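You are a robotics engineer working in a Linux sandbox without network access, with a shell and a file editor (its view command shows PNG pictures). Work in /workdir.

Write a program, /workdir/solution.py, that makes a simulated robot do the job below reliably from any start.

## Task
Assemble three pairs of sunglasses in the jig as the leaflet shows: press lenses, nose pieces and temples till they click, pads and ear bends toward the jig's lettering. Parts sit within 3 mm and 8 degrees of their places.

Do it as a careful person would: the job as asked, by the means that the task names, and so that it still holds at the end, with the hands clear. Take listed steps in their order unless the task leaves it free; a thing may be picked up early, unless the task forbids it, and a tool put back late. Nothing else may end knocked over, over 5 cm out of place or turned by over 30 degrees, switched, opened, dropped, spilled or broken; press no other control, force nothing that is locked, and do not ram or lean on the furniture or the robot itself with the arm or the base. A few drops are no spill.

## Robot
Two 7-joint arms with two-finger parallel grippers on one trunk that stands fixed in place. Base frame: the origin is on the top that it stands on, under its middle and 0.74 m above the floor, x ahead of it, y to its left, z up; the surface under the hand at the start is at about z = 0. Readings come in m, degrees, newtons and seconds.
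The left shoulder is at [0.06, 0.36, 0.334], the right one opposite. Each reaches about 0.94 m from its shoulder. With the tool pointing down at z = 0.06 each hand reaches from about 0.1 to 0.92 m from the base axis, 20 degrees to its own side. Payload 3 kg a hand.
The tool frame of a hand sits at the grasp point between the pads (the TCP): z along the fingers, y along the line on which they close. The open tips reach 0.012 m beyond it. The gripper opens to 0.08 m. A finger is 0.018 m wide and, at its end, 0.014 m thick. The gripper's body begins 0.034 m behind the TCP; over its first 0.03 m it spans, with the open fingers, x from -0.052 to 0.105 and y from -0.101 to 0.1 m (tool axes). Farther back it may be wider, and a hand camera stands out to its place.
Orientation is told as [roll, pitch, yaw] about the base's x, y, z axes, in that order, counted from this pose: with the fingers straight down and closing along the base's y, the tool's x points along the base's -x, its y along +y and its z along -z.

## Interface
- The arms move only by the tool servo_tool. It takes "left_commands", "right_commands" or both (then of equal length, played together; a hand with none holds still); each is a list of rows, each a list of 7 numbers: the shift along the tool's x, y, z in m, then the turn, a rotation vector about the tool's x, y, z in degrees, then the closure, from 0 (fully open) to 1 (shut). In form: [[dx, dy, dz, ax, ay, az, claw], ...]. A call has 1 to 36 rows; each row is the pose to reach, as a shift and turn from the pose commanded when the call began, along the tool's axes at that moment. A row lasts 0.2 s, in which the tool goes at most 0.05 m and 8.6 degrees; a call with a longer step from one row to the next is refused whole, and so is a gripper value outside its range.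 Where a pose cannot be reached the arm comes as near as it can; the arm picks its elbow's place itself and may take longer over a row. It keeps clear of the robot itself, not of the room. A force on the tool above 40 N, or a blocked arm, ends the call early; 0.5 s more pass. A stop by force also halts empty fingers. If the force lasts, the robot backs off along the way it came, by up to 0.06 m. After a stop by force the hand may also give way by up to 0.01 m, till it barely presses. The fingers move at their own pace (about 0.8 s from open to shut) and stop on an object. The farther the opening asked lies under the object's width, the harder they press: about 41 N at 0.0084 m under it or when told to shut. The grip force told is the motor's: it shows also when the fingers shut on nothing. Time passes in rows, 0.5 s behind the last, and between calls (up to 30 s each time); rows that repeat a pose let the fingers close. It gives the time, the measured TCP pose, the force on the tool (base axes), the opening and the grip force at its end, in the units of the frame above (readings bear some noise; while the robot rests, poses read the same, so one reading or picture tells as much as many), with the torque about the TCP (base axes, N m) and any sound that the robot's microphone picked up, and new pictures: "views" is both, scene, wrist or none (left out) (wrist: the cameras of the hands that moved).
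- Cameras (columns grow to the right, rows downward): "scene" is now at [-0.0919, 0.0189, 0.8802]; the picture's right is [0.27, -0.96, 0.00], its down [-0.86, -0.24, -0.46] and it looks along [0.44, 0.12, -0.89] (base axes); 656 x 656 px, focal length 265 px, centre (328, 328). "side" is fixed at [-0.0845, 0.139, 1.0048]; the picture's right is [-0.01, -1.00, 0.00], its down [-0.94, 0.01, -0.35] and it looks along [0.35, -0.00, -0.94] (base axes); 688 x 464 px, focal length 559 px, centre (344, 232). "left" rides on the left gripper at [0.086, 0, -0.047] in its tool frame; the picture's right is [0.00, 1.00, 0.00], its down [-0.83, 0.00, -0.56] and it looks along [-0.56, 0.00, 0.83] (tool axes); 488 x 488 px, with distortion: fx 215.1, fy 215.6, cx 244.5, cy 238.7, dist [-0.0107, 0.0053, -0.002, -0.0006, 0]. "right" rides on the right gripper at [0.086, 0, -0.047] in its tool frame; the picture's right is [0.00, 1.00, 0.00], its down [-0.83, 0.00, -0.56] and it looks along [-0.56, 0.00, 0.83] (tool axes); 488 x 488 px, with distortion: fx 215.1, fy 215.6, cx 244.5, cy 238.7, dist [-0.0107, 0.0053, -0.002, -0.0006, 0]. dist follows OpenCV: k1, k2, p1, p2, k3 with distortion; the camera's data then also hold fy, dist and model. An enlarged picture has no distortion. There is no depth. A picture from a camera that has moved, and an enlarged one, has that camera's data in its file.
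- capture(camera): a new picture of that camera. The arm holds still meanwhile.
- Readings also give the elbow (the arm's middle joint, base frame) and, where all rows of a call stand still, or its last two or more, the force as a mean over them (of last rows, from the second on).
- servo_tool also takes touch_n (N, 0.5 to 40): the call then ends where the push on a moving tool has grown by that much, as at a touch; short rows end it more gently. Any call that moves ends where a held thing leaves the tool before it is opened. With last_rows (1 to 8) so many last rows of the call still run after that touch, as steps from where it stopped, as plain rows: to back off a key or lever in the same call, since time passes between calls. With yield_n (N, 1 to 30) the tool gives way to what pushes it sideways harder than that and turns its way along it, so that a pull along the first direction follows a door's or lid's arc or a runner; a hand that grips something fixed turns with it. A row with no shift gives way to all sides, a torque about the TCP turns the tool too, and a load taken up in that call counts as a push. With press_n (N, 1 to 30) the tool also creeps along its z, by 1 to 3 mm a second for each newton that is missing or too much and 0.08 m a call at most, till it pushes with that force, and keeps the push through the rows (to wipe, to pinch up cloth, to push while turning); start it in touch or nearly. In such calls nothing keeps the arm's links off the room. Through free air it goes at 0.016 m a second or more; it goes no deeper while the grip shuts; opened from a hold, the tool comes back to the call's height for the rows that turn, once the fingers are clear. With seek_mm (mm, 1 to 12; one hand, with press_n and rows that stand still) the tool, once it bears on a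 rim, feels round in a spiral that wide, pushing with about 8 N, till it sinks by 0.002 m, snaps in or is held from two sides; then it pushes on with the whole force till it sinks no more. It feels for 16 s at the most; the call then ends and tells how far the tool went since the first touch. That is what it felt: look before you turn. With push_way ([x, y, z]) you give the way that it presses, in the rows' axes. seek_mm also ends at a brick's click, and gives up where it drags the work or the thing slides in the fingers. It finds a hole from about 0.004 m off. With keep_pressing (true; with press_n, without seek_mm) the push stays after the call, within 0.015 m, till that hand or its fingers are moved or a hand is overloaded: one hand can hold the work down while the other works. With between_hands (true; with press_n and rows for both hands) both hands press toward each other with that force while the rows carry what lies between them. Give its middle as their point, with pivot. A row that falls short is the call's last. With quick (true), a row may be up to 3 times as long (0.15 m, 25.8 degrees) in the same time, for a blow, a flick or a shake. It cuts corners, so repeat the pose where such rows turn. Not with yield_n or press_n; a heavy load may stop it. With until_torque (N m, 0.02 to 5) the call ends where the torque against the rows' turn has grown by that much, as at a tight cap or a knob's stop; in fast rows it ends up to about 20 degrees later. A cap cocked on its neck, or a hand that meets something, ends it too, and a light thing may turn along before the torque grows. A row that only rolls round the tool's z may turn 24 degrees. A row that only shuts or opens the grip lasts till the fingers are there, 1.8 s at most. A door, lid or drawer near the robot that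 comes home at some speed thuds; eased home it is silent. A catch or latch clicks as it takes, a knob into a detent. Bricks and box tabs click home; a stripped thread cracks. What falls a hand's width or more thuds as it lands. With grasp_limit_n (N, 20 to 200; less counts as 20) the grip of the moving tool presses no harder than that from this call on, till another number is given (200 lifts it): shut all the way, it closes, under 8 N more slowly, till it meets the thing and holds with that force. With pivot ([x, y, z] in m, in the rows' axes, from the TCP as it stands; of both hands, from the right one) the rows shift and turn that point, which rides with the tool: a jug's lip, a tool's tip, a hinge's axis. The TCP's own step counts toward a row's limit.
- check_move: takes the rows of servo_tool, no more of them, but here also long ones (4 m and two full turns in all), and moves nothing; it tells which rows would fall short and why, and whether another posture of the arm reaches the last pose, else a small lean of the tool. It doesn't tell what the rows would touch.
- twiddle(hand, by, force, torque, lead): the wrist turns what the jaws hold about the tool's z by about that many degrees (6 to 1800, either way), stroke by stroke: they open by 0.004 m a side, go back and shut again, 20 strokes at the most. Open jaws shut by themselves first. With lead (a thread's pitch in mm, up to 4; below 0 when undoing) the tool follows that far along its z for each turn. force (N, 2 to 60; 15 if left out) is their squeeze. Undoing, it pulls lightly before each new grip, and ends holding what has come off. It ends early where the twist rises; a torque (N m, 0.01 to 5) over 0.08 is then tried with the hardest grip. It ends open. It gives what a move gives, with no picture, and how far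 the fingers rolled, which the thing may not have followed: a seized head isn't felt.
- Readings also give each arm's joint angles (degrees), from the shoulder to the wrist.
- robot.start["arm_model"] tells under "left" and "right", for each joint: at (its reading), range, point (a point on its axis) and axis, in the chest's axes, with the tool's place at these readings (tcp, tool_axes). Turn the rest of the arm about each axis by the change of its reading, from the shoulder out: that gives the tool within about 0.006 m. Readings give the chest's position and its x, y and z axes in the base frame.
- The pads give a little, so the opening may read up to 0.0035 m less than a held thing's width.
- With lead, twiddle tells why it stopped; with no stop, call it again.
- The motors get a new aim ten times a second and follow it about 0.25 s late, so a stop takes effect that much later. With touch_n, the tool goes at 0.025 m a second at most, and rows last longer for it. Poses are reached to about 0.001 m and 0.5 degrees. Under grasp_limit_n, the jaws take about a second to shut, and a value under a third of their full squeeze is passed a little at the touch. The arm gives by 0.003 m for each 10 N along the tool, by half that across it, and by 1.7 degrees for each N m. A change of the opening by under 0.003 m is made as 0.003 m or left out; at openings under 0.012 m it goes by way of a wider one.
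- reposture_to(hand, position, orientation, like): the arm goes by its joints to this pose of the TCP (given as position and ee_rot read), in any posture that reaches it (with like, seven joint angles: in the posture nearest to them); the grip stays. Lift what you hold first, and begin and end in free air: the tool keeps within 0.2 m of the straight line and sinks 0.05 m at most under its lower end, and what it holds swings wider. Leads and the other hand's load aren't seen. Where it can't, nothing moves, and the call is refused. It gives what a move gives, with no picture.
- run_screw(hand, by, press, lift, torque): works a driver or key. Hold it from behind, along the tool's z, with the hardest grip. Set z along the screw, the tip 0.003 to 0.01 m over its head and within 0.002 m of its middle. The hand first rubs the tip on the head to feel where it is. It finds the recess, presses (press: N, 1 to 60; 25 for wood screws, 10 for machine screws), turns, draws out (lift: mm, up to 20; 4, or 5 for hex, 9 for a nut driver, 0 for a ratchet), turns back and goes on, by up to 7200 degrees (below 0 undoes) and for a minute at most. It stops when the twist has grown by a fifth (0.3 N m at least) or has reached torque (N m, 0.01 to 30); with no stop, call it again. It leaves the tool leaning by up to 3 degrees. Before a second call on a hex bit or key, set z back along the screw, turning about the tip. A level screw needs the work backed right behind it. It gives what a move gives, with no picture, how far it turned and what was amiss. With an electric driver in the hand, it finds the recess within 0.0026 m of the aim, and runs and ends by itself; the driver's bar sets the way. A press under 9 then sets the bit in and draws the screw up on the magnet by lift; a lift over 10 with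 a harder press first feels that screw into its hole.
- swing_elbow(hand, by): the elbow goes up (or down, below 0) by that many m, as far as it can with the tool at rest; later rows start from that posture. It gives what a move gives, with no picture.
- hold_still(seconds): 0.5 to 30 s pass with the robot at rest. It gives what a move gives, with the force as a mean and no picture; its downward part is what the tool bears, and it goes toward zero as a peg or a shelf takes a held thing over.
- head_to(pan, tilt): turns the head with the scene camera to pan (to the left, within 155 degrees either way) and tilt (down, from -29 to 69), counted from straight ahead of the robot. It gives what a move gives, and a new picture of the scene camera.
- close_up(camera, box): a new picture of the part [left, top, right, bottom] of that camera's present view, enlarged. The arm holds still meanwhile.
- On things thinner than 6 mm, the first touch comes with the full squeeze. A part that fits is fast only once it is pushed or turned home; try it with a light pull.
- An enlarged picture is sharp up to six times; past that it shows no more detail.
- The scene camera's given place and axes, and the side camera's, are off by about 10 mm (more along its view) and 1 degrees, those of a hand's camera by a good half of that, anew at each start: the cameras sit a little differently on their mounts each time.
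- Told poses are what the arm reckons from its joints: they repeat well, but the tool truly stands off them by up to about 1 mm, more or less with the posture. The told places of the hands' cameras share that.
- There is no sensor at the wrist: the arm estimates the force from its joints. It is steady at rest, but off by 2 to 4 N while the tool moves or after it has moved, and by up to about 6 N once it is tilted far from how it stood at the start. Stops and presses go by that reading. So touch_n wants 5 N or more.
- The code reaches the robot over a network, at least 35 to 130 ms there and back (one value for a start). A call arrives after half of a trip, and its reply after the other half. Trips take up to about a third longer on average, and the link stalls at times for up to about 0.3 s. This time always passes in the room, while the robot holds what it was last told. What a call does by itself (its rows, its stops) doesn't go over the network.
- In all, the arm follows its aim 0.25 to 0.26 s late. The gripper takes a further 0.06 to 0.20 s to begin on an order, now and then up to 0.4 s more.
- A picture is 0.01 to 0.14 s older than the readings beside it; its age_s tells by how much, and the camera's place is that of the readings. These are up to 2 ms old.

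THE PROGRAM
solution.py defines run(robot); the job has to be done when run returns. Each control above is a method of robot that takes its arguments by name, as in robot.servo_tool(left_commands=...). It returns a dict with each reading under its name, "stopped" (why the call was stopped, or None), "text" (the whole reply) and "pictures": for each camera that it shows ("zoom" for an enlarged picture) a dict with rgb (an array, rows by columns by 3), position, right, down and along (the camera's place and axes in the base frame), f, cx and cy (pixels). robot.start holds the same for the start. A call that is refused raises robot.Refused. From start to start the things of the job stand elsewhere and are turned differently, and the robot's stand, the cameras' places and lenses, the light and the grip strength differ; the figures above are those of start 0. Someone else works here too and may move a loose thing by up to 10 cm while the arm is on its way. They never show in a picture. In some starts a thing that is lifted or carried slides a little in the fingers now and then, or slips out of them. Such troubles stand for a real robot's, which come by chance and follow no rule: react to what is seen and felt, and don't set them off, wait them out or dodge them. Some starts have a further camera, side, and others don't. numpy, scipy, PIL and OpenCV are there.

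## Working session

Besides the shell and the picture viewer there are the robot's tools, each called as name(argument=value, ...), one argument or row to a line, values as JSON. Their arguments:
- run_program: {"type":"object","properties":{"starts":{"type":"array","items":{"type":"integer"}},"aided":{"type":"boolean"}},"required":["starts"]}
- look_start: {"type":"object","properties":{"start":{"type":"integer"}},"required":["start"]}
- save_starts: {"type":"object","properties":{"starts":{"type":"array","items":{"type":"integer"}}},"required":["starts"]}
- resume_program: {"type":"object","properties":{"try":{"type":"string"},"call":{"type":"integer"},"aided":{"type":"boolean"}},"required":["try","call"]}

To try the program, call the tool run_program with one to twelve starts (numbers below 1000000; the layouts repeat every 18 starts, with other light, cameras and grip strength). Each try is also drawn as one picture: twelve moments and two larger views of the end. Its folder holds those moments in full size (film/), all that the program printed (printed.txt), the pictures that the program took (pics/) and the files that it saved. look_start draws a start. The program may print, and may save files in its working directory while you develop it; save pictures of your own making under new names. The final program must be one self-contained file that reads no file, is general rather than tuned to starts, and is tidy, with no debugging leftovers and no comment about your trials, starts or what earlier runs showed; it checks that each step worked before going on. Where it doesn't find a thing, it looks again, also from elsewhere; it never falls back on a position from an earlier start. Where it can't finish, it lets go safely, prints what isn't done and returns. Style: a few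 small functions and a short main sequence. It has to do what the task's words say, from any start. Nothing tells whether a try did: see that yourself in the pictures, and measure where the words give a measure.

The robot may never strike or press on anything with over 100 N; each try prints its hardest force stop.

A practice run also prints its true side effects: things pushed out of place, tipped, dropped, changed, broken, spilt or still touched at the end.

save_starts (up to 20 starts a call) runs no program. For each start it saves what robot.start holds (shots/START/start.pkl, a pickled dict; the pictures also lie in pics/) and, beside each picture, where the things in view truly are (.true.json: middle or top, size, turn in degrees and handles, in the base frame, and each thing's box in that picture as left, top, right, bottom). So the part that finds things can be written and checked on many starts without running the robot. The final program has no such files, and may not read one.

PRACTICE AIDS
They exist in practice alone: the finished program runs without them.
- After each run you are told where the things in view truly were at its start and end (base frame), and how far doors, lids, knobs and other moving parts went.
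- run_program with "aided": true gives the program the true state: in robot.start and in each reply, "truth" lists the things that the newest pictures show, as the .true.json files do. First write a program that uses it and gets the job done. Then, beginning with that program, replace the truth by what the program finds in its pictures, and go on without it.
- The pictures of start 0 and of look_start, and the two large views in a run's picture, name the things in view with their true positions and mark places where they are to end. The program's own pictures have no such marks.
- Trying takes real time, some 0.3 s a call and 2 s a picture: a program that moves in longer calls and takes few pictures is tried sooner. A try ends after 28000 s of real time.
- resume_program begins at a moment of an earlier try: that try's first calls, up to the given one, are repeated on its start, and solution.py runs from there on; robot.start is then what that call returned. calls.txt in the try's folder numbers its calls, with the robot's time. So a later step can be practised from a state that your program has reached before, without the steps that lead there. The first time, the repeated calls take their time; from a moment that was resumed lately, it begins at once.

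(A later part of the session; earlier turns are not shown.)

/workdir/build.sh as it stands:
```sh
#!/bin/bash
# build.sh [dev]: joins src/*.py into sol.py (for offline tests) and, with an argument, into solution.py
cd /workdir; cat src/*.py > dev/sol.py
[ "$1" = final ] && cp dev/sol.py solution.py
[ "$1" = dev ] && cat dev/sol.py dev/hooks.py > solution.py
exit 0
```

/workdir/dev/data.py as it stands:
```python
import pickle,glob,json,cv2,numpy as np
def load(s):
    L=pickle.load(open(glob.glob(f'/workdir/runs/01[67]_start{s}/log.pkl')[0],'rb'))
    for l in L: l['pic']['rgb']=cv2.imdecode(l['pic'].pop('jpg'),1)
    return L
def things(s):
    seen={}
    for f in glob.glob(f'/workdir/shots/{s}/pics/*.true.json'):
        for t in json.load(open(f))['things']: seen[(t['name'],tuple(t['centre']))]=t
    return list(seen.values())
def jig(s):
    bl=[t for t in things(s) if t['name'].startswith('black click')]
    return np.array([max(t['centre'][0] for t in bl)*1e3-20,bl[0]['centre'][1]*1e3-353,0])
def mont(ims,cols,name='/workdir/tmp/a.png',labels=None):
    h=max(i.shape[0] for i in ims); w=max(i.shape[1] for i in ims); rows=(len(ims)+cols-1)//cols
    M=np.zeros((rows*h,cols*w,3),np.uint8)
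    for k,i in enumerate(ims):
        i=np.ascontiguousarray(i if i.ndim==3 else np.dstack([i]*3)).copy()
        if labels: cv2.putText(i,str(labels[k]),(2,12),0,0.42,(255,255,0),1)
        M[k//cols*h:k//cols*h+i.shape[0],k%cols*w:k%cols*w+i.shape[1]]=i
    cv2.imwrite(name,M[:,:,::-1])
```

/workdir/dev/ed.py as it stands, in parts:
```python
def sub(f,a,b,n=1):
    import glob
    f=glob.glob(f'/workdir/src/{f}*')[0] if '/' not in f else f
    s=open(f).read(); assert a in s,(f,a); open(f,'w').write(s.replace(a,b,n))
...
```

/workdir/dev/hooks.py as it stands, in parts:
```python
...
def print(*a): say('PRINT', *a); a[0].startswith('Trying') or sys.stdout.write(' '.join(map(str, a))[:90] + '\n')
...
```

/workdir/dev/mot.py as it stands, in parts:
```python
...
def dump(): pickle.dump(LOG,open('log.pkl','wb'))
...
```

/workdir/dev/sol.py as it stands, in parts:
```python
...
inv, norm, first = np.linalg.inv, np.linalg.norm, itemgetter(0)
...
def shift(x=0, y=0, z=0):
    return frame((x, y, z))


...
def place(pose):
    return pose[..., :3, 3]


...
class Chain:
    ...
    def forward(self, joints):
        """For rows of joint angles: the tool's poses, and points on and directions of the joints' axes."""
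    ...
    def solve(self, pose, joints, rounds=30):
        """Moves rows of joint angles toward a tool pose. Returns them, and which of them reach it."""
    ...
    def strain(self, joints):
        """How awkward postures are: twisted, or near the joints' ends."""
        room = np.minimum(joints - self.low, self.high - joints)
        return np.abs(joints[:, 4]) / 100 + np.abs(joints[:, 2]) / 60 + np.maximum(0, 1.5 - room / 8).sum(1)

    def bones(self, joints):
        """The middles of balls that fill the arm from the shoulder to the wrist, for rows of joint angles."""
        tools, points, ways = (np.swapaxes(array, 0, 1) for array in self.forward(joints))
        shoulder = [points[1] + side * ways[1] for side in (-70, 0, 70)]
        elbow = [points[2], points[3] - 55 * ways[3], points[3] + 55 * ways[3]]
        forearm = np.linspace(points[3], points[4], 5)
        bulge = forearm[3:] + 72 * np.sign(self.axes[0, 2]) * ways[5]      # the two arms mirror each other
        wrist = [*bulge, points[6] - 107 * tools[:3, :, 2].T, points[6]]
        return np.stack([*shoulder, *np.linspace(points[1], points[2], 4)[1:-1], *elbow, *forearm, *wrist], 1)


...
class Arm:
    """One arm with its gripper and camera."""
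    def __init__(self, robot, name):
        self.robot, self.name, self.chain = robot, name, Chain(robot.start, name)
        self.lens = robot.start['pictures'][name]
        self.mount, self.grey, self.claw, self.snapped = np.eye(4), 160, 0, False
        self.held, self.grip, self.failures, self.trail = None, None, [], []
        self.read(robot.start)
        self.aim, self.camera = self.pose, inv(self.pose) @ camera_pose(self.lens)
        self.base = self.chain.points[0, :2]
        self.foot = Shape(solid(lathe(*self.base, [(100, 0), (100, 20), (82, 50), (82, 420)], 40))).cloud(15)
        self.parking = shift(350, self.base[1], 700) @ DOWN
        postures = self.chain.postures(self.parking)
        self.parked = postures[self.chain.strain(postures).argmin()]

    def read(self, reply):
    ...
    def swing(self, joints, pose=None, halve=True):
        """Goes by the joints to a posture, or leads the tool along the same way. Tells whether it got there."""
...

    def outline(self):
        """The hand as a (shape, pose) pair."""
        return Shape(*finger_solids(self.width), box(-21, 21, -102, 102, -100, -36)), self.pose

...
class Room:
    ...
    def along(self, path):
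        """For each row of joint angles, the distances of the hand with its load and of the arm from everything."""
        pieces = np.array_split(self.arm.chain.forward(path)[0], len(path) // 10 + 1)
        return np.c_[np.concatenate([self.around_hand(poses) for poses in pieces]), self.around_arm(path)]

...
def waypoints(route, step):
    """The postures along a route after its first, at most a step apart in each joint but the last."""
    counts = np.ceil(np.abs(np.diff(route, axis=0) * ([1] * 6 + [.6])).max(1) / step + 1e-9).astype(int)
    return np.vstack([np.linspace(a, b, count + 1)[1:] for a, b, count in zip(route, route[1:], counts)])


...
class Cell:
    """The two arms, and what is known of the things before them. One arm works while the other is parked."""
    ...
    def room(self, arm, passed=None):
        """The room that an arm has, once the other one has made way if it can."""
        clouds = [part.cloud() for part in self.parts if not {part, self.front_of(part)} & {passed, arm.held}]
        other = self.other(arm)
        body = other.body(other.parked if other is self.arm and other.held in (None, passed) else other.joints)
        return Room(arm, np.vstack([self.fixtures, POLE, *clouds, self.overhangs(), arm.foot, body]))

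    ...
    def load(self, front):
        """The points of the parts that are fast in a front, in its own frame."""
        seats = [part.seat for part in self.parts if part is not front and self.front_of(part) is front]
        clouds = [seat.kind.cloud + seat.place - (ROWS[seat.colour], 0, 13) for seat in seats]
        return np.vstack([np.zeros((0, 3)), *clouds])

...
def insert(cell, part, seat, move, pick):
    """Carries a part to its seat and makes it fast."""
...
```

View /workdir/runs/046_start117/film.png

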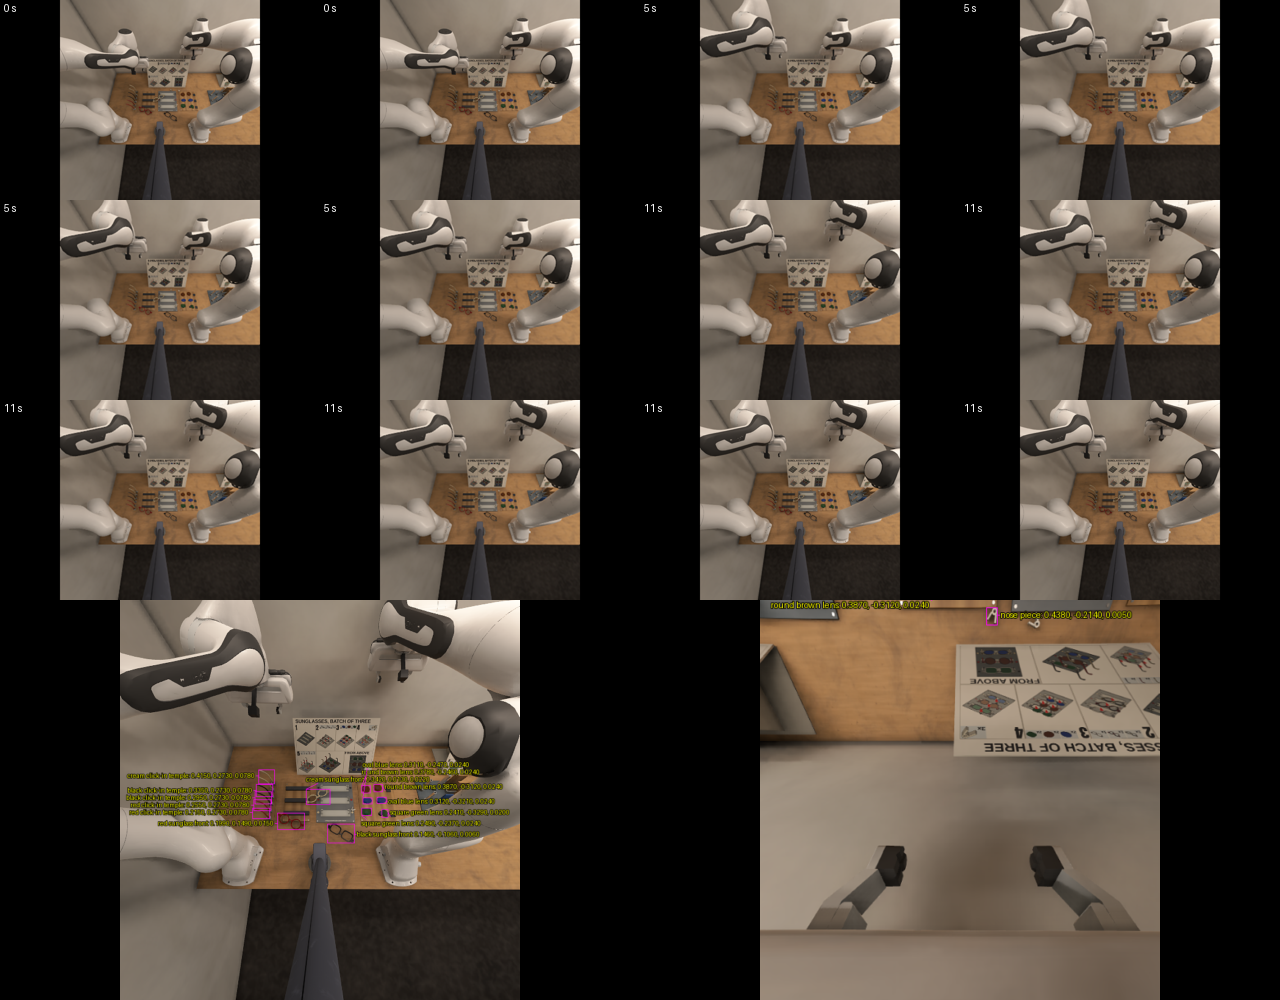

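View /workdir/runs/047_start117/pics/000_scene.png

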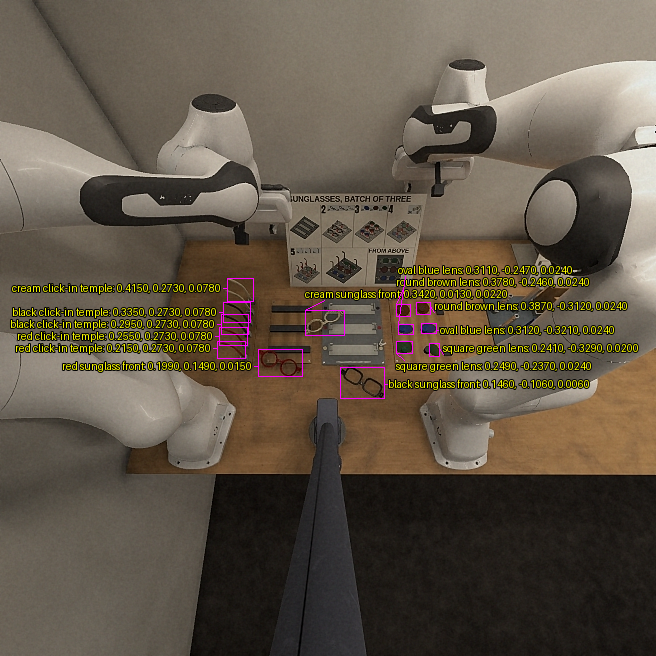

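```bash
cd /workdir; grep -n "SURROUNDINGS" -A6 src/20_shapes.py; cat runs/046_start117/log.txt | cut -c1-400 | head -4; grep -l "leant" runs/*/log.txt | head -30
```

```text
163:SURROUNDINGS = Shape(box(-140, 130, -700, -445, 0, 8), box(-115, 115, -700, -465, 0, 170),
164-                     box(130, 370, -900, -500, 0, 275), box(365, 366, -900, 610, 0, 1000),
165-                     box(-700, 365, 595, 596, 0, 1000))
166-
167-
   1     3    1    . servo l  [448.1 180.4 389.6] [0 0 0] F [ 2  0 -1] w80.0  the left forearm leant on something, up to 43 N | hardest press of base, trunk or arm so far: 42 N STOP 11 (left hand): the arm was blocked (forearm on something outside); the commanded pose is now the measured one
   2     5    1    . servo l  [447.4 180.7 448.9] [0 0 0] F [ 1  0 -1] w80.0  the left forearm leant on something, up to 24 N | hardest press of base, trunk or arm so far: 42 N 
   3    10    1    . servo r  [ 628.7 -274.5  449.9] [0 0 0] F [ 1  1 -1] w80.0  the left forearm leant on something, up to 9 N | hardest press of base, trunk or arm so far: 42 N 
   4    11    1    . repos l  [449.2 184.9 456.3] [ 1  0 -1] F [ 2  0 -1] w80.0 q[ 55 -27 -25 125 -12  81  34] the left forearm leant on something, up to 37 N | hardest press of base, trunk or arm so far: 42 N | stopped (left hand): the arm was blocked (forearm on something outside); the commanded pose is now  STOP ed (left hand): the arm was blocked (forearm on something outside); the commanded p
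runs/022_start27/log.txt
runs/030_start37/log.txt
runs/033_start37/log.txt
runs/045_start37/log.txt
runs/046_start117/log.txt
```

View /workdir/runs/047_start117/pics/000_side.png

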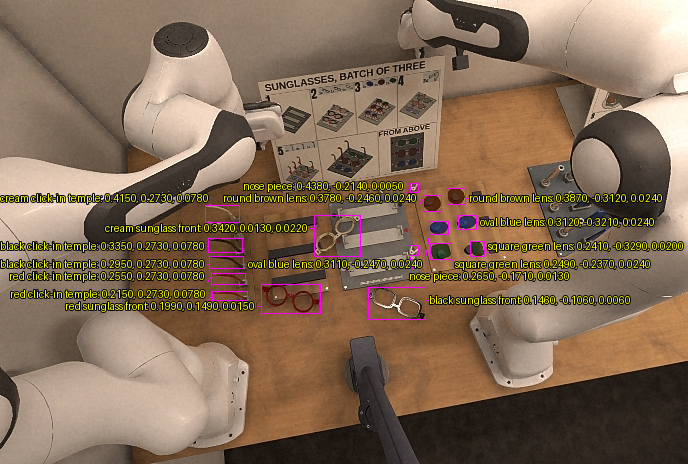

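```bash
cd /workdir; cat dev/tools.py | head -60; cat > tmp/st1.py <<'E'
import sys,glob,pickle,re
sys.path.insert(0,'dev')
import numpy as np
import sol
from sol import *
JS={}
for j,ls in {(365,20):(0,1,4,7,14),(365,-80):(2,3,8,12,17),(315,-80):(5,9),(315,170):(6,),(315,270):(10,),(365,-30):(11,16),(365,220):(13,),(365,120):(15,)}.items():
    for l in ls: JS[l]=j
S={}
for f in glob.glob('runs/*/start.pkl')+glob.glob('shots/*/start.pkl'):
    n=int(re.findall(r'(\d+)/start.pkl',f)[0])
    if n in S: continue
    s=pickle.load(open(f,'rb'))
    if s.get('t',0)>0: continue
    for p in s['pictures'].values(): p['rgb']=p['rgb'][:, :1]
    S[n]=s
pickle.dump((S,JS),open('tmp/starts.pkl','wb'))
print(len(S))
class R: pass
for n in sorted(S,key=lambda n:(n%18,n)):
    r=R(); r.start=S[n]
    a=Arm(r,'left'); b=Arm(r,'right')
    bones=a.chain.bones(a.joints[None])[0]
    print(n%18,n,'L',place(a.pose).round(),a.joints.round(),'wall gap',round(JS[n%18][1]+617-bones[:,1].max()-58),'R',place(b.pose).round(),b.joints.round())
E
python tmp/st1.py | cut -c1-200
```

```text
import sys; sys.path.insert(0,'/workdir/dev')
import pickle,time,glob,numpy as np,cv2
import sol; from sol import *
import data; from data import mont
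np.set_printoptions(suppress=True,linewidth=170,precision=2)
def told(p): 
    u,_,vt=np.linalg.svd(np.array([p['right'],p['down'],p['along']]).T); return frame(np.array(p['position'])*1e3,u@vt)
def pic(l,e=np.eye(4)):
    p=l['pic']; return Picture(p['rgb'],told(p)@e,p['f'],np.array([p['cx'],p['cy']])-.5)
def draw(P,items,sc=1,count=1500):
    im=cv2.resize(P.image,None,fx=sc,fy=sc,interpolation=cv2.INTER_CUBIC if sc>=1 else cv2.INTER_AREA)
    for it in items:
        shape,pose=it[:2]; col=it[2] if len(it)>2 else (0,255,255)
        pts,_=seen_outline(shape,pose,P,count); q=np.round((P.project(apply(pose,pts))+.5)*sc-.5).astype(int)
        im[q[:,1],q[:,0]]=col
    return im
def show(T): return '%s %s'%(place(T).round(1),Rotation.from_matrix(T[:3,:3]).as_euler('xyz',degrees=True).round(1))
def stations(s,D=None):
    M=pickle.load(open('/workdir/tmp/M.pkl','rb')); D=D or data.load(s); out=[]
    for dy in(-330,-110,110,330):
        ls=[l for l in D if l['tag']==f'tile{dy}']
        if ls:
            P=stitch([pic(l,M[s,ls[0]['hand']][0]) for l in ls]); P.tool=ls[0]['T']; out.append(P)
    return out
def ortho(P,x0,x1,y0,y1,z,res,o=(0,0),step=20):
    gx=np.arange(x1,x0,-res)-res/2; gy=np.arange(y1,y0,-res)-res/2
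    X=np.stack([*np.meshgrid(gx+o[0],gy+o[1],indexing='ij'),np.full((len(gx),len(gy)),z)],-1)
    im=cv2.remap(P.image,P.project(X).astype(np.float32),None,cv2.INTER_LINEAR); ov=im.copy()
    if not step: return im
    for x in range(int(np.ceil(x0/step))*step,int(x1)+1,step): t=int((x1-x)/res); cv2.line(ov,(0,t),(9999,t),(0,255,255)); cv2.putText(im,str(x),(0,t-1),0,.35,(255,255,255))
    for y in range(int(np.ceil(y0/step))*step,int(y1)+1,step): t=int((y1-y)/res); cv2.line(ov,(t,0),(t,9999),(0,255,255)); cv2.putText(im,str(y),(t+1,10),0,.35,(255,255,255))
    return cv2.addWeighted(im,.8,ov,.2,0)
def stitch(tiles):
    """One picture from enlarged parts of the same view."""
    focal = tiles[0].focal
    boxes = [(-.5 - tile.centre, np.array(tile.image.shape[1::-1]) - .5 - tile.centre) for tile in tiles]
    corners = np.array([np.array(pair) * focal / tile.focal for pair, tile in zip(boxes, tiles)])
    centre, size = -corners[:, 0].min(0) - .5, np.ptp(corners, axis=(0, 1)).round().astype(int)
    image = np.zeros((size[1], size[0], 3), np.uint8)
    for tile in tiles:
        scale = focal / tile.focal
        mapping = np.c_[np.eye(2) * scale, centre - tile.centre * scale]
        cv2.warpAffine(tile.image, mapping, tuple(size), image, borderMode=cv2.BORDER_TRANSPARENT)
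    return Picture(image, tiles[0].camera, focal, centre, tiles[0].grey, tiles[0].blockers)



# ---- replay of logged runs
class _Rob:
    def __init__(s,start): s.start=start
def rundir(r): return glob.glob(f'/workdir/runs/{r}*')[0] if '/' not in r else r
def state(r,n=None):
    d=rundir(r); ns=sorted(int(f.split('/')[-1][:-4]) for f in glob.glob(d+'/s/*.pkl')); n=max(k for k in ns if n is None or k<=n)
    S=pickle.load(open(f'{d}/s/{n}.pkl','rb')); c=Cell(_Rob(pickle.load(open(d+'/start.pkl','rb')))); c.leaflet=S.get('leaflet',shift(160)); c.set_jig(S['jig'])
    c.arm=next((a for a in c.arms if a.name==S['arm']),None)
    for a,(a.mount,a.grey,a.claw,a.aim,a.joints) in zip(c.arms,S['arms']): a.pose=a.aim
    for name,pose,m,seat,tries in S['parts']:
        p=Part(KIND[name],pose,m); p.tries=tries; c.parts.append(p)
        p.seat=seat and next(s for step in STEPS for s in step if s.kind is p.kind and (s.colour,s.place[1])==(seat[0],seat[1][1]))
    return c
99
0 0 L [520. 426. 267.] [ -9.  -9.   1. 140.   0.  50.  -8.] wall gap 150 R [484. -28. 277.] [ 33.   2.   5. 125.  -0.  53.  38.]
0 18 L [505. 448. 250.] [-12. -10.   1. 143.   0.  47. -11.] wall gap 131 R [531.  -6. 241.] [ 32.  13.   5. 116.  -2.  51.  38.]
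0 36 L [514. 432. 245.] [-10.  -8.   1. 142.   0.  46.  -9.] wall gap 146 R [599.  36. 286.] [32. 23.  5. 93. -2. 63. 38.]
0 54 L [449. 501. 350.] [-20. -24.  -0. 141.  -0.  63. -20.] wall gap 78 R [568.  17. 323.] [ 32.  15.   5. 100.  -1.  65.  38.]
0 72 L [495. 436. 255.] [-11. -12.   1. 144.   0.  48. -10.] wall gap 143 R [648. -87. 288.] [20. 19.  5. 99. -2. 62. 26.]
1 1 L [545. 303. 316.] [  5.  -9.   2. 131.   0.  58.   6.] wall gap 149 R [ 598. -229.  346.] [  9.   0.   5. 116.   0.  64.  14.]
1 19 L [555. 249. 316.] [  8.  -6.   5. 128.   0.  58.  12.] wall gap 150 R [ 523. -180.  311.] [ 16.  -7.   5. 130.   1.  57.  21.]
1 37 L [528. 368. 276.] [ -2. -10.   1. 138.   0.  51.  -1.] wall gap 149 R [ 562. -119.  332.] [ 21.   2.   5. 117.  -0.  62.  26.]
1 55 L [502. 241. 336.] [  8. -16.   7. 135.   2.  60.  13.] wall gap 150 R [ 527. -173.  251.] [ 17.  -2.   5. 133.   0.  48.  22.]
1 73 L [543. 342. 290.] [  2.  -8.   0. 134.   0.  54.   2.] wall gap 149 R [ 581. -125.  290.] [ 20.   6.   5. 117.  -1.  57.  25.]
1 91 L [572. 297. 338.] [  4.  -6.   3. 124.   0.  61.   7.] wall gap 149 R [ 558. -223.  264.] [ 11.  -1.   5. 130.   0.  51.  15.]
1 109 L [559. 374. 265.] [ -1.  -4.  -0. 133.   0.  50.  -2.] wall gap 149 R [ 633. -182.  307.] [ 12.  10.   6. 109.  -1.  61.  18.]
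1 127 L [490. 260. 278.] [  6. -14.   7. 143.   2.  51.  12.] wall gap 149 R [ 530. -118.  264.] [ 22.   1.   5. 128.  -0.  51.  27.]
1 145 L [474. 244. 348.] [  5. -21.  10. 138.   4.  63.  12.] wall gap 149 R [ 658. -210.  342.] [  9.  12.   6. 102.  -1.  66.  15.]
1 163 L [586. 330. 244.] [  5.   3.  -2. 129.   0.  48.   3.] wall gap 149 R [ 602. -132.  307.] [ 18.   8.   5. 112.  -1.  60.  23.]
1 181 L [520. 326. 264.] [  0. -10.   4. 140.   1.  49.   4.] wall gap 149 R [ 566. -178.  282.] [ 15.   1.   5. 124.  -0.  54.  20.]
2 2 L [563. 230. 246.] [ 10.   1.   5. 130.  -0.  48.  15.] wall gap 50 R [ 576. -192.  242.] [ 13.   5.   5. 126.  -1.  49.  18.]
2 20 L [509. 276. 308.] [  5. -14.   6. 138.   2.  56.  10.] wall gap 49 R [ 526. -187.  339.] [ 15.  -9.   6. 128.   1.  61.  20.]
2 38 L [468. 231. 344.] [  6. -22.  10. 139.   4.  62.  14.] wall gap 49 R [ 584. -214.  330.] [ 11.  -0.   5. 119.   0.  61.  16.]
2 74 L [530. 279. 308.] [  6. -10.   4. 134.   1.  56.   9.] wall gap 49 R [ 476. -208.  241.] [ 14. -11.   6. 145.   2.  45.  19.]
3 3 L [513. 272. 305.] [  6. -13.   5. 137.   1.  56.  10.] wall gap 49 R [ 596. -278.  304.] [  4.   1.   5. 122.  -0.  58.   9.]
3 21 L [544. 262. 335.] [  6.  -9.   5. 129.   1.  61.  11.] wall gap 49 R [ 629. -284.  254.] [  5.   9.   3. 119.  -1.  52.   8.]
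3 39 L [532. 265. 254.] [  6.  -5.   5. 137.   1.  48.  11.] wall gap 49 R [ 562. -204.  244.] [ 12.   3.   5. 129.  -0.  48.  18.]
3 75 L [478. 249. 340.] [  5. -21.  10. 139.   4.  62.  12.] wall gap 49 R [ 560. -248.  326.] [  7.  -6.   6. 126.   1.  60.  12.]
4 4 L [454. 397. 305.] [ -6. -25.   1. 148.   0.  56.  -6.] wall gap 150 R [551. -39. 309.] [ 29.   8.   5. 112.  -1.  60.  34.]
4 22 L [461. 480. 270.] [-18. -18.   1. 148.   0.  50. -17.] wall gap 100 R [594.  16. 341.] [31. 18.  5. 93. -2. 69. 36.]
4 40 L [443. 506. 252.] [-20. -17.  -0. 150.  -0.  47. -21.] wall gap 73 R [559. -24. 322.] [ 29.  10.   5. 108.  -1.  63.  35.]
4 76 L [519. 435. 331.] [ -9. -14.   0. 134.   0.  60.  -9.] wall gap 144 R [669. -32. 311.] [24. 27.  6. 84. -3. 69. 30.]
5 5 L [552.  93. 293.] [ 25.   4.   4. 119.  -0.  56.  29.] wall gap 55 R [ 458. -315.  350.] [  2. -27.   4. 143.   2.  64.   5.]
5 23 L [552. 154. 266.] [ 17.   2.   6. 126.  -0.  52.  23.] wall gap 52 R [ 451. -282.  340.] [  5. -27.   6. 144.   3.  62.   9.]
5 41 L [570. 109. 247.] [ 21.   9.   6. 120.  -1.  51.  27.] wall gap 53 R [ 589. -313.  338.] [  3.  -3.   2. 121.   0.  62.   5.]
5 59 L [573.  70. 323.] [ 25.   8.   5. 110.  -1.  62.  30.] wall gap 55 R [ 586. -344.  262.] [  1.   1.   0. 128.   0.  51.   2.]
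5 77 L [550. 104. 267.] [ 28.   5.  -1. 122.   0.  53.  28.] wall gap 58 R [ 494. -363.  305.] [ -0. -18.   0. 142.   0.  56.  -0.]
5 95 L [624. 164. 294.] [ 14.  10.   6. 111.  -1.  59.  20.] wall gap 51 R [ 531. -371.  270.] [ -1.  -8.  -0. 138.   0.  50.  -1.]
6 6 L [405. 527. 280.] [-27. -25.   1. 153.   1.  52. -26.] wall gap 202 R [557.  58. 293.] [36. 19.  4. 98. -2. 62. 41.]
6 24 L [297. 423. 340.] [  3. -63. -16. 164. -14.  78.  -1.] wall gap 279 R [553.  85. 342.] [37. 20.  6. 90. -2. 70. 43.]
6 42 L [419. 449. 288.] [-15. -28.   1. 154.   1.  54. -15.] wall gap 280 R [518.  66. 337.] [ 38.  13.   5. 100.  -1.  66.  44.]
6 78 L [463. 512. 308.] [-21. -18.   0. 142.   0.  56. -21.] wall gap 216 R [566.  77. 240.] [37. 26.  5. 96. -2. 58. 43.]
6 96 L [319. 491. 293.] [  5. -54. -32. 164. -27.  68.  -4.] wall gap 238 R [525.  87. 254.] [ 40.  21.   4. 102.  -2.  57.  45.]
6 132 L [424. 442. 258.] [-14. -25.   2. 156.   1.  49. -14.] wall gap 287 R [537.  96. 340.] [40. 20.  4. 91. -1. 70. 45.]
7 7 L [486. 464. 302.] [-14. -17.  -0. 141.   0.  55. -14.] wall gap 116 R [648.  -3. 329.] [28. 25.  4. 84. -2. 71. 32.]
7 25 L [452. 497. 332.] [-19. -23.   0. 143.   0.  60. -19.] wall gap 82 R [540. -34. 327.] [ 30.   6.   5. 112.  -1.  62.  35.]
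7 43 L [462. 461. 350.] [-13. -24.  -1. 141.  -1.  63. -14.] wall gap 118 R [646. -29. 294.] [25. 24.  6. 91. -3. 65. 31.]
7 79 L [545. 423. 306.] [ -7.  -8.   0. 132.  -0.  56.  -7.] wall gap 150 R [485.  13. 296.] [ 37.   5.   4. 118.  -0.  57.  42.]
8 8 L [533. 323. 334.] [  1. -13.   4. 132.   1.  60.   4.] wall gap 49 R [ 524. -152.  270.] [-33.  -4.  57. 131.   4.  52.  21.]
8 26 L [509. 234. 305.] [  8. -12.   7. 136.   2.  56.  14.] wall gap 50 R [ 547. -122.  271.] [ 21.   3.   5. 124.  -0.  53.  26.]
8 44 L [566. 274. 254.] [  5.  -0.   4. 131.   0.  49.  10.] wall gap 49 R [ 631. -253.  245.] [  7.  11.   4. 118.  -1.  51.  11.]
8 80 L [628. 308. 278.] [  4.   7.   2. 118.  -0.  55.   5.] wall gap 49 R [ 630. -159.  302.] [ 14.  11.   6. 109.  -1.  60.  20.]
8 116 L [583. 334. 255.] [  5.   1.  -2. 129.   0.  50.   3.] wall gap 49 R [ 592. -246.  280.] [  7.   3.   5. 123.  -0.  54.  12.]
9 9 L [565. 155. 273.] [ 17.   3.   5. 124.  -0.  53.  22.] wall gap 52 R [ 566. -267.  329.] [  4.  -5.   6. 125.   1.  60.  10.]
9 27 L [541. 137. 296.] [ 19.  -1.   6. 125.   0.  56.  25.] wall gap 53 R [ 519. -257.  246.] [  8.  -6.   5. 140.   1.  47.  12.]
9 45 L [521. 144. 257.] [ 21.  -1.   4. 132.   0.  49.  25.] wall gap 54 R [ 638. -246.  309.] [  6.   8.   6. 111.  -1.  60.  12.]
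9 81 L [539. 187. 276.] [ 14.  -3.   6. 131.   0.  52.  20.] wall gap 51 R [ 507. -236.  259.] [  7.  -9.   8. 140.   2.  49.  14.]
9 99 L [536. 139. 308.] [ 21.  -3.   4. 125.   0.  57.  25.] wall gap 54 R [ 525. -272.  283.] [  6.  -9.   5. 137.   1.  52.  10.]
9 117 L [449. 183. 318.] [ 57. -23. -31. 142. -14.  59.  35.] wall gap -1 R [ 629. -275.  291.] [  6.   7.   3. 116.  -0.  57.   9.]
10 10 L [420. 484. 297.] [-20. -27.   1. 152.   0.  56. -19.] wall gap 346 R [552.  93. 348.] [38. 21.  5. 88. -2. 71. 44.]
10 28 L [451. 505. 350.] [-20. -24.  -1. 140.  -0.  63. -20.] wall gap 324 R [484.  36. 250.] [ 38.  11.   5. 118.  -1.  52.  44.]
10 46 L [433. 529. 310.] [-23. -23.  -2. 146.  -1.  57. -24.] wall gap 300 R [480.  72. 241.] [ 42.  15.   4. 113.  -1.  52.  47.]
10 82 L [193. 759. 258.] [-68. -16.  -3. 148.  -1.  48. -71.] wall gap 71 R [556.  63. 298.] [37. 20.  4. 97. -2. 63. 41.]
10 100 L [442. 528. 350.] [-22. -24.  -2. 140.  -1.  63. -23.] wall gap 301 R [557.  53. 339.] [36. 17.  4. 95. -1. 68. 41.]
10 118 L [423. 498. 350.] [-20. -29.  -1. 145.  -0.  64. -21.] wall gap 330 R [484.  42. 253.] [ 39.  11.   4. 117.  -1.  52.  44.]
11 11 L [624. 300. 257.] [  5.   8.   1. 120.  -0.  52.   6.] wall gap 99 R [ 511. -220.  300.] [ 12. -11.   6. 136.   1.  55.  16.]
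11 29 L [515. 248. 345.] [  7. -14.   6. 132.   2.  62.  12.] wall gap 99 R [ 622. -221.  270.] [  8.   9.   6. 117.  -1.  54.  15.]
11 47 L [546. 193. 323.] [ 14.  -5.   5. 126.   0.  59.  19.] wall gap 101 R [ 509. -179.  319.] [ 16. -10.   6. 132.   1.  58.  21.]
11 65 L [594. 280. 294.] [  4.   1.   4. 123.   0.  56.   8.] wall gap 99 R [ 474. -236.  338.] [  6. -20.  10. 139.   4.  61.  13.]
11 83 L [590. 229. 271.] [  9.   4.   5. 124.  -0.  53.  14.] wall gap 100 R [ 558. -216.  277.] [ 12.  -1.   4. 129.   0.  53.  16.]
11 119 L [532. 300. 250.] [  5.  -6.   3. 139.   0.  47.   7.] wall gap 99 R [ 651. -222.  322.] [  7.  10.   6. 106.  -1.  63.  14.]
12 12 L [544. 172. 246.] [ 61.   2. -40. 130.   2.  48.  20.] wall gap 85 R [ 583. -246.  254.] [  8.   3.   5. 127.  -0.  50.  12.]
12 48 L [516. 185. 300.] [ 16.  -8.   5. 133.   1.  55.  20.] wall gap 52 R [ 585. -264.  264.] [  6.   2.   5. 126.  -0.  51.  10.]
12 84 L [583. 249. 346.] [  8.  -3.   4. 120.   0.  63.  12.] wall gap 49 R [ 522. -243.  327.] [  9. -12.   5. 132.   1.  59.  13.]
12 120 L [532. 174. 299.] [ 15.  -5.   6. 129.   1.  55.  21.] wall gap 51 R [ 542. -239.  334.] [  8.  -9.   6. 128.   1.  60.  13.]
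13 13 L [368. 411. 286.] [-14. -41.   4. 163.   3.  58. -12.] wall gap 351 R [576. 116. 249.] [  9.  40.  44.  85. -29.  67.  58.]
13 31 L [326. 469. 347.] [-17. -50.  -5. 159.  -4.  71. -18.] wall gap 309 R [478.  83. 267.] [ 43.  14.   4. 110.  -1.  56.  48.]
13 49 L [428. 535. 350.] [-26. -25.   1. 142.   0.  63. -26.] wall gap 245 R [540.  60. 248.] [ 37.  20.   5. 104.  -2.  56.  42.]
13 67 L [415. 552. 261.] [-30. -20.   2. 151.   1.  49. -29.] wall gap 227 R [556.  64. 315.] [37. 19.  4. 96. -1. 66. 41.]
13 85 L [328. 436. 302.] [  5. -54. -20. 165. -18.  68.  -0.] wall gap 319 R [608.  30. 260.] [32. 25.  4. 94. -2. 60. 37.]
13 103 L [385. 564. 345.] [-31. -29.  -1. 146.  -0.  64. -31.] wall gap 214 R [628.  73. 271.] [33. 33.  5. 80. -3. 67. 39.]
13 121 L [381. 480. 248.] [-22. -30.   2. 162.   1.  48. -22.] wall gap 298 R [485.   7. 257.] [ 35.   7.   6. 121.  -1.  52.  41.]
14 14 L [468. 290. 301.] [  6. -21.   4. 146.   2.  55.   8.] wall gap 149 R [ 606. -141.  292.] [ 16.   9.   6. 113.  -1.  58.  23.]
14 50 L [461. 319. 329.] [  5. -25.   1. 145.   1.  60.   6.] wall gap 149 R [ 582. -197.  310.] [ 13.   1.   5. 120.  -0.  58.  17.]
14 86 L [512. 245. 319.] [  8. -13.   6. 135.   2.  58.  13.] wall gap 150 R [ 618. -244.  306.] [  8.   5.   4. 116.  -0.  59.  12.]
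14 122 L [607. 308. 314.] [  5.   1.   1. 120.   0.  59.   5.] wall gap 149 R [ 640. -142.  271.] [ 17.  16.   4. 107.  -1.  57.  22.]
15 15 L [489. 486. 350.] [-16. -18.  -1. 136.  -0.  63. -16.] wall gap 193 R [632.  44. 316.] [32. 28.  4. 81. -2. 71. 36.]
15 33 L [444. 534. 349.] [-26. -23.   2. 140.   1.  63. -25.] wall gap 146 R [626. -44. 278.] [ 24.  20.   5. 100.  -2.  60.  31.]
15 51 L [441. 542. 268.] [-26. -17.   1. 147.   0.  50. -26.] wall gap 137 R [572. -26. 338.] [ 28.  11.   5. 104.  -1.  66.  34.]
15 87 L [489. 469. 322.] [-14. -17.  -0. 139.   0.  58. -14.] wall gap 209 R [534. -46. 330.] [ 29.   4.   5. 114.  -0.  62.  34.]
15 123 L [496. 454. 303.] [-12. -16.   0. 140.   0.  55. -12.] wall gap 226 R [518.  50. 251.] [ 38.  16.   5. 110.  -2.  54.  43.]
16 16 L [552. 249. 343.] [  6.  -8.   6. 126.   1.  62.  12.] wall gap 100 R [ 601. -186.  304.] [ 13.   5.   5. 116.  -1.  58.  18.]
16 34 L [490. 200. 309.] [ 10. -14.  10. 137.   3.  56.  18.] wall gap 100 R [ 512. -146.  287.] [-13.  -6.  38. 132.   5.  54.  22.]
16 52 L [488. 235. 284.] [ -0. -15.  16. 142.   5.  53.  12.] wall gap 99 R [ 564. -156.  242.] [ 17.   6.   5. 126.  -1.  49.  22.]
16 70 L [600. 302. 292.] [  4.   2.   2. 123.   0.  56.   6.] wall gap 99 R [ 593. -193.  325.] [ 13.   2.   5. 117.  -0.  61.  18.]
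16 88 L [636. 267. 274.] [  5.   9.   4. 115.  -1.  55.  10.] wall gap 99 R [ 570. -185.  287.] [ 14.   1.   5. 124.  -0.  55.  19.]
16 124 L [573. 311. 286.] [  4.  -3.   2. 129.   0.  54.   5.] wall gap 99 R [ 526. -239.  306.] [  9. -10.   5. 134.   1.  56.  14.]
17 17 L [509. 246. 262.] [  9.  -9.   6. 140.   1.  49.  13.] wall gap 50 R [ 568. -301.  279.] [  4.  -3.   2. 130.   0.  53.   6.]
17 35 L [573. 179. 258.] [ 15.   4.   5. 125.  -0.  51.  20.] wall gap 51 R [ 502. -183.  245.] [ 17.  -5.   5. 139.   1.  46.  21.]
17 53 L [504. 245. 244.] [ -6.  -9.  20. 142.   4.  46.  12.] wall gap 49 R [ 498. -256.  260.] [  4. -11.  10. 143.   2.  48.  11.]
17 71 L [543. 251. 314.] [  6.  -8.   6. 130.   1.  57.  12.] wall gap 50 R [ 470. -265.  339.] [  5. -22.   8. 141.   3.  62.  10.]
17 89 L [638. 272. 258.] [  5.  11.   4. 116.  -1.  53.   9.] wall gap 49 R [ 480. -197.  301.] [ 62. -19. -40. 139. -14.  56.  32.]
17 125 L [610. 174. 315.] [ 14.   6.   4. 113.  -1.  60.  19.] wall gap 51 R [ 597. -320.  276.] [  4.   2.   0. 125.   0.  53.   4.]
```

```bash
cd /workdir; cat dev/ed.py; cat > tmp/e1.py <<'E'
import sys; sys.path.insert(0,'dev')
from ed import *
sub('50','''    def bones(self, joints):''','''    def plainest(self, pose):
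        """The least awkward posture that reaches a tool pose."""
        postures = self.postures(pose)
        return postures[self.strain(postures).argmin()]

    def bones(self, joints):''')
sub('50','''        postures = self.chain.postures(self.parking)
        self.parked = postures[self.chain.strain(postures).argmin()]
''','''        self.parked = self.chain.plainest(self.parking)
''')
sub('50','''    def outline(self):''','''    def straighten(self):
        """Lifts the tool straight up, clear of the work, and meanwhile draws the elbow in, away from any wall."""
        top = shift(z=450 - self.pose[2, 3]) @ self.pose
        for pose, joints in zip(np.linspace(self.pose, top, 5), np.linspace(self.joints, self.chain.plainest(top), 5)):
            if pose[2, 3] > self.pose[2, 3] + 5:
                self.swing(self.chain.solve(pose, joints[None])[0][0], pose)

    def outline(self):''')
E
python tmp/e1.py; ./build.sh dev; cat > tmp/st2.py <<'E'
import sys,pickle
sys.path.insert(0,'dev')
import numpy as np
from sol import *
S,JS=pickle.load(open('tmp/starts.pkl','rb'))
class R: pass
for n in sorted(S,key=lambda n:(n%18,n)):
    r=R(); r.start=S[n]; c=Cell(r); out=[]
    for a in c.arms:
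        top=shift(z=450-a.pose[2,3])@a.pose
        route=[a.joints]
        try: pl=a.chain.plainest(top)
        except Exception as e: print(n,a.name,'NO POSTURE'); continue
        for pose,j in list(zip(np.linspace(a.pose,top,5),np.linspace(a.joints,pl,5)))[1:]:
            q,ok=a.chain.solve(pose,j[None]); assert ok[0]; route.append(q[0])
        path=np.vstack([route[0],waypoints(route,1)])
        T=a.chain.forward(path)[0]; dev=np.linalg.norm(place(T)[:,:2]-place(a.pose)[:2],axis=1).max()
        gap=JS[n%18][1]+617-a.chain.bones(path)[:,:,1].max(1)-58
        p2=waypoints([route[-1],a.parked],1); g2=JS[n%18][1]+617-a.chain.bones(p2)[:,:,1].max(1)-58
        oth=c.room(a).along(path).min(0)
        if dev>3 or gap.min()<gap[0]-3 or min(gap.min(),g2.min())<45 or oth.min()<10: print(n%18,n,a.name,'dev %.0f'%dev,'gap %.0f min %.0f park %.0f'%(gap[0],gap.min(),g2.min()),'other',oth.round(),a.joints.round(),pl.round())
E
python tmp/st2.py
```

```text
def sub(f,a,b,n=1):
    import glob
    f=glob.glob(f'/workdir/src/{f}*')[0] if '/' not in f else f
    s=open(f).read(); assert a in s,(f,a); open(f,'w').write(s.replace(a,b,n))
def between(f,a,b,new):
    import glob
    f=glob.glob(f'/workdir/src/{f}*')[0] if '/' not in f else f
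    s=open(f).read(); i=s.index(a); j=s.index(b,i+1) if b else len(s); open(f,'w').write(s[:i]+new+s[j:])
4 76 right dev 1 gap 592 min 589 park 596 other [ 15. 328.] [24. 27.  6. 84. -3. 69. 30.] [28. 28.  0. 63. -0. 90. 28.]Traceback (most recent call last):
  File "/workdir/tmp/st2.py", line 15, in <module>
    q,ok=a.chain.solve(pose,j[None]); assert ok[0]; route.append(q[0])
                                             ~~^^^
AssertionError
```

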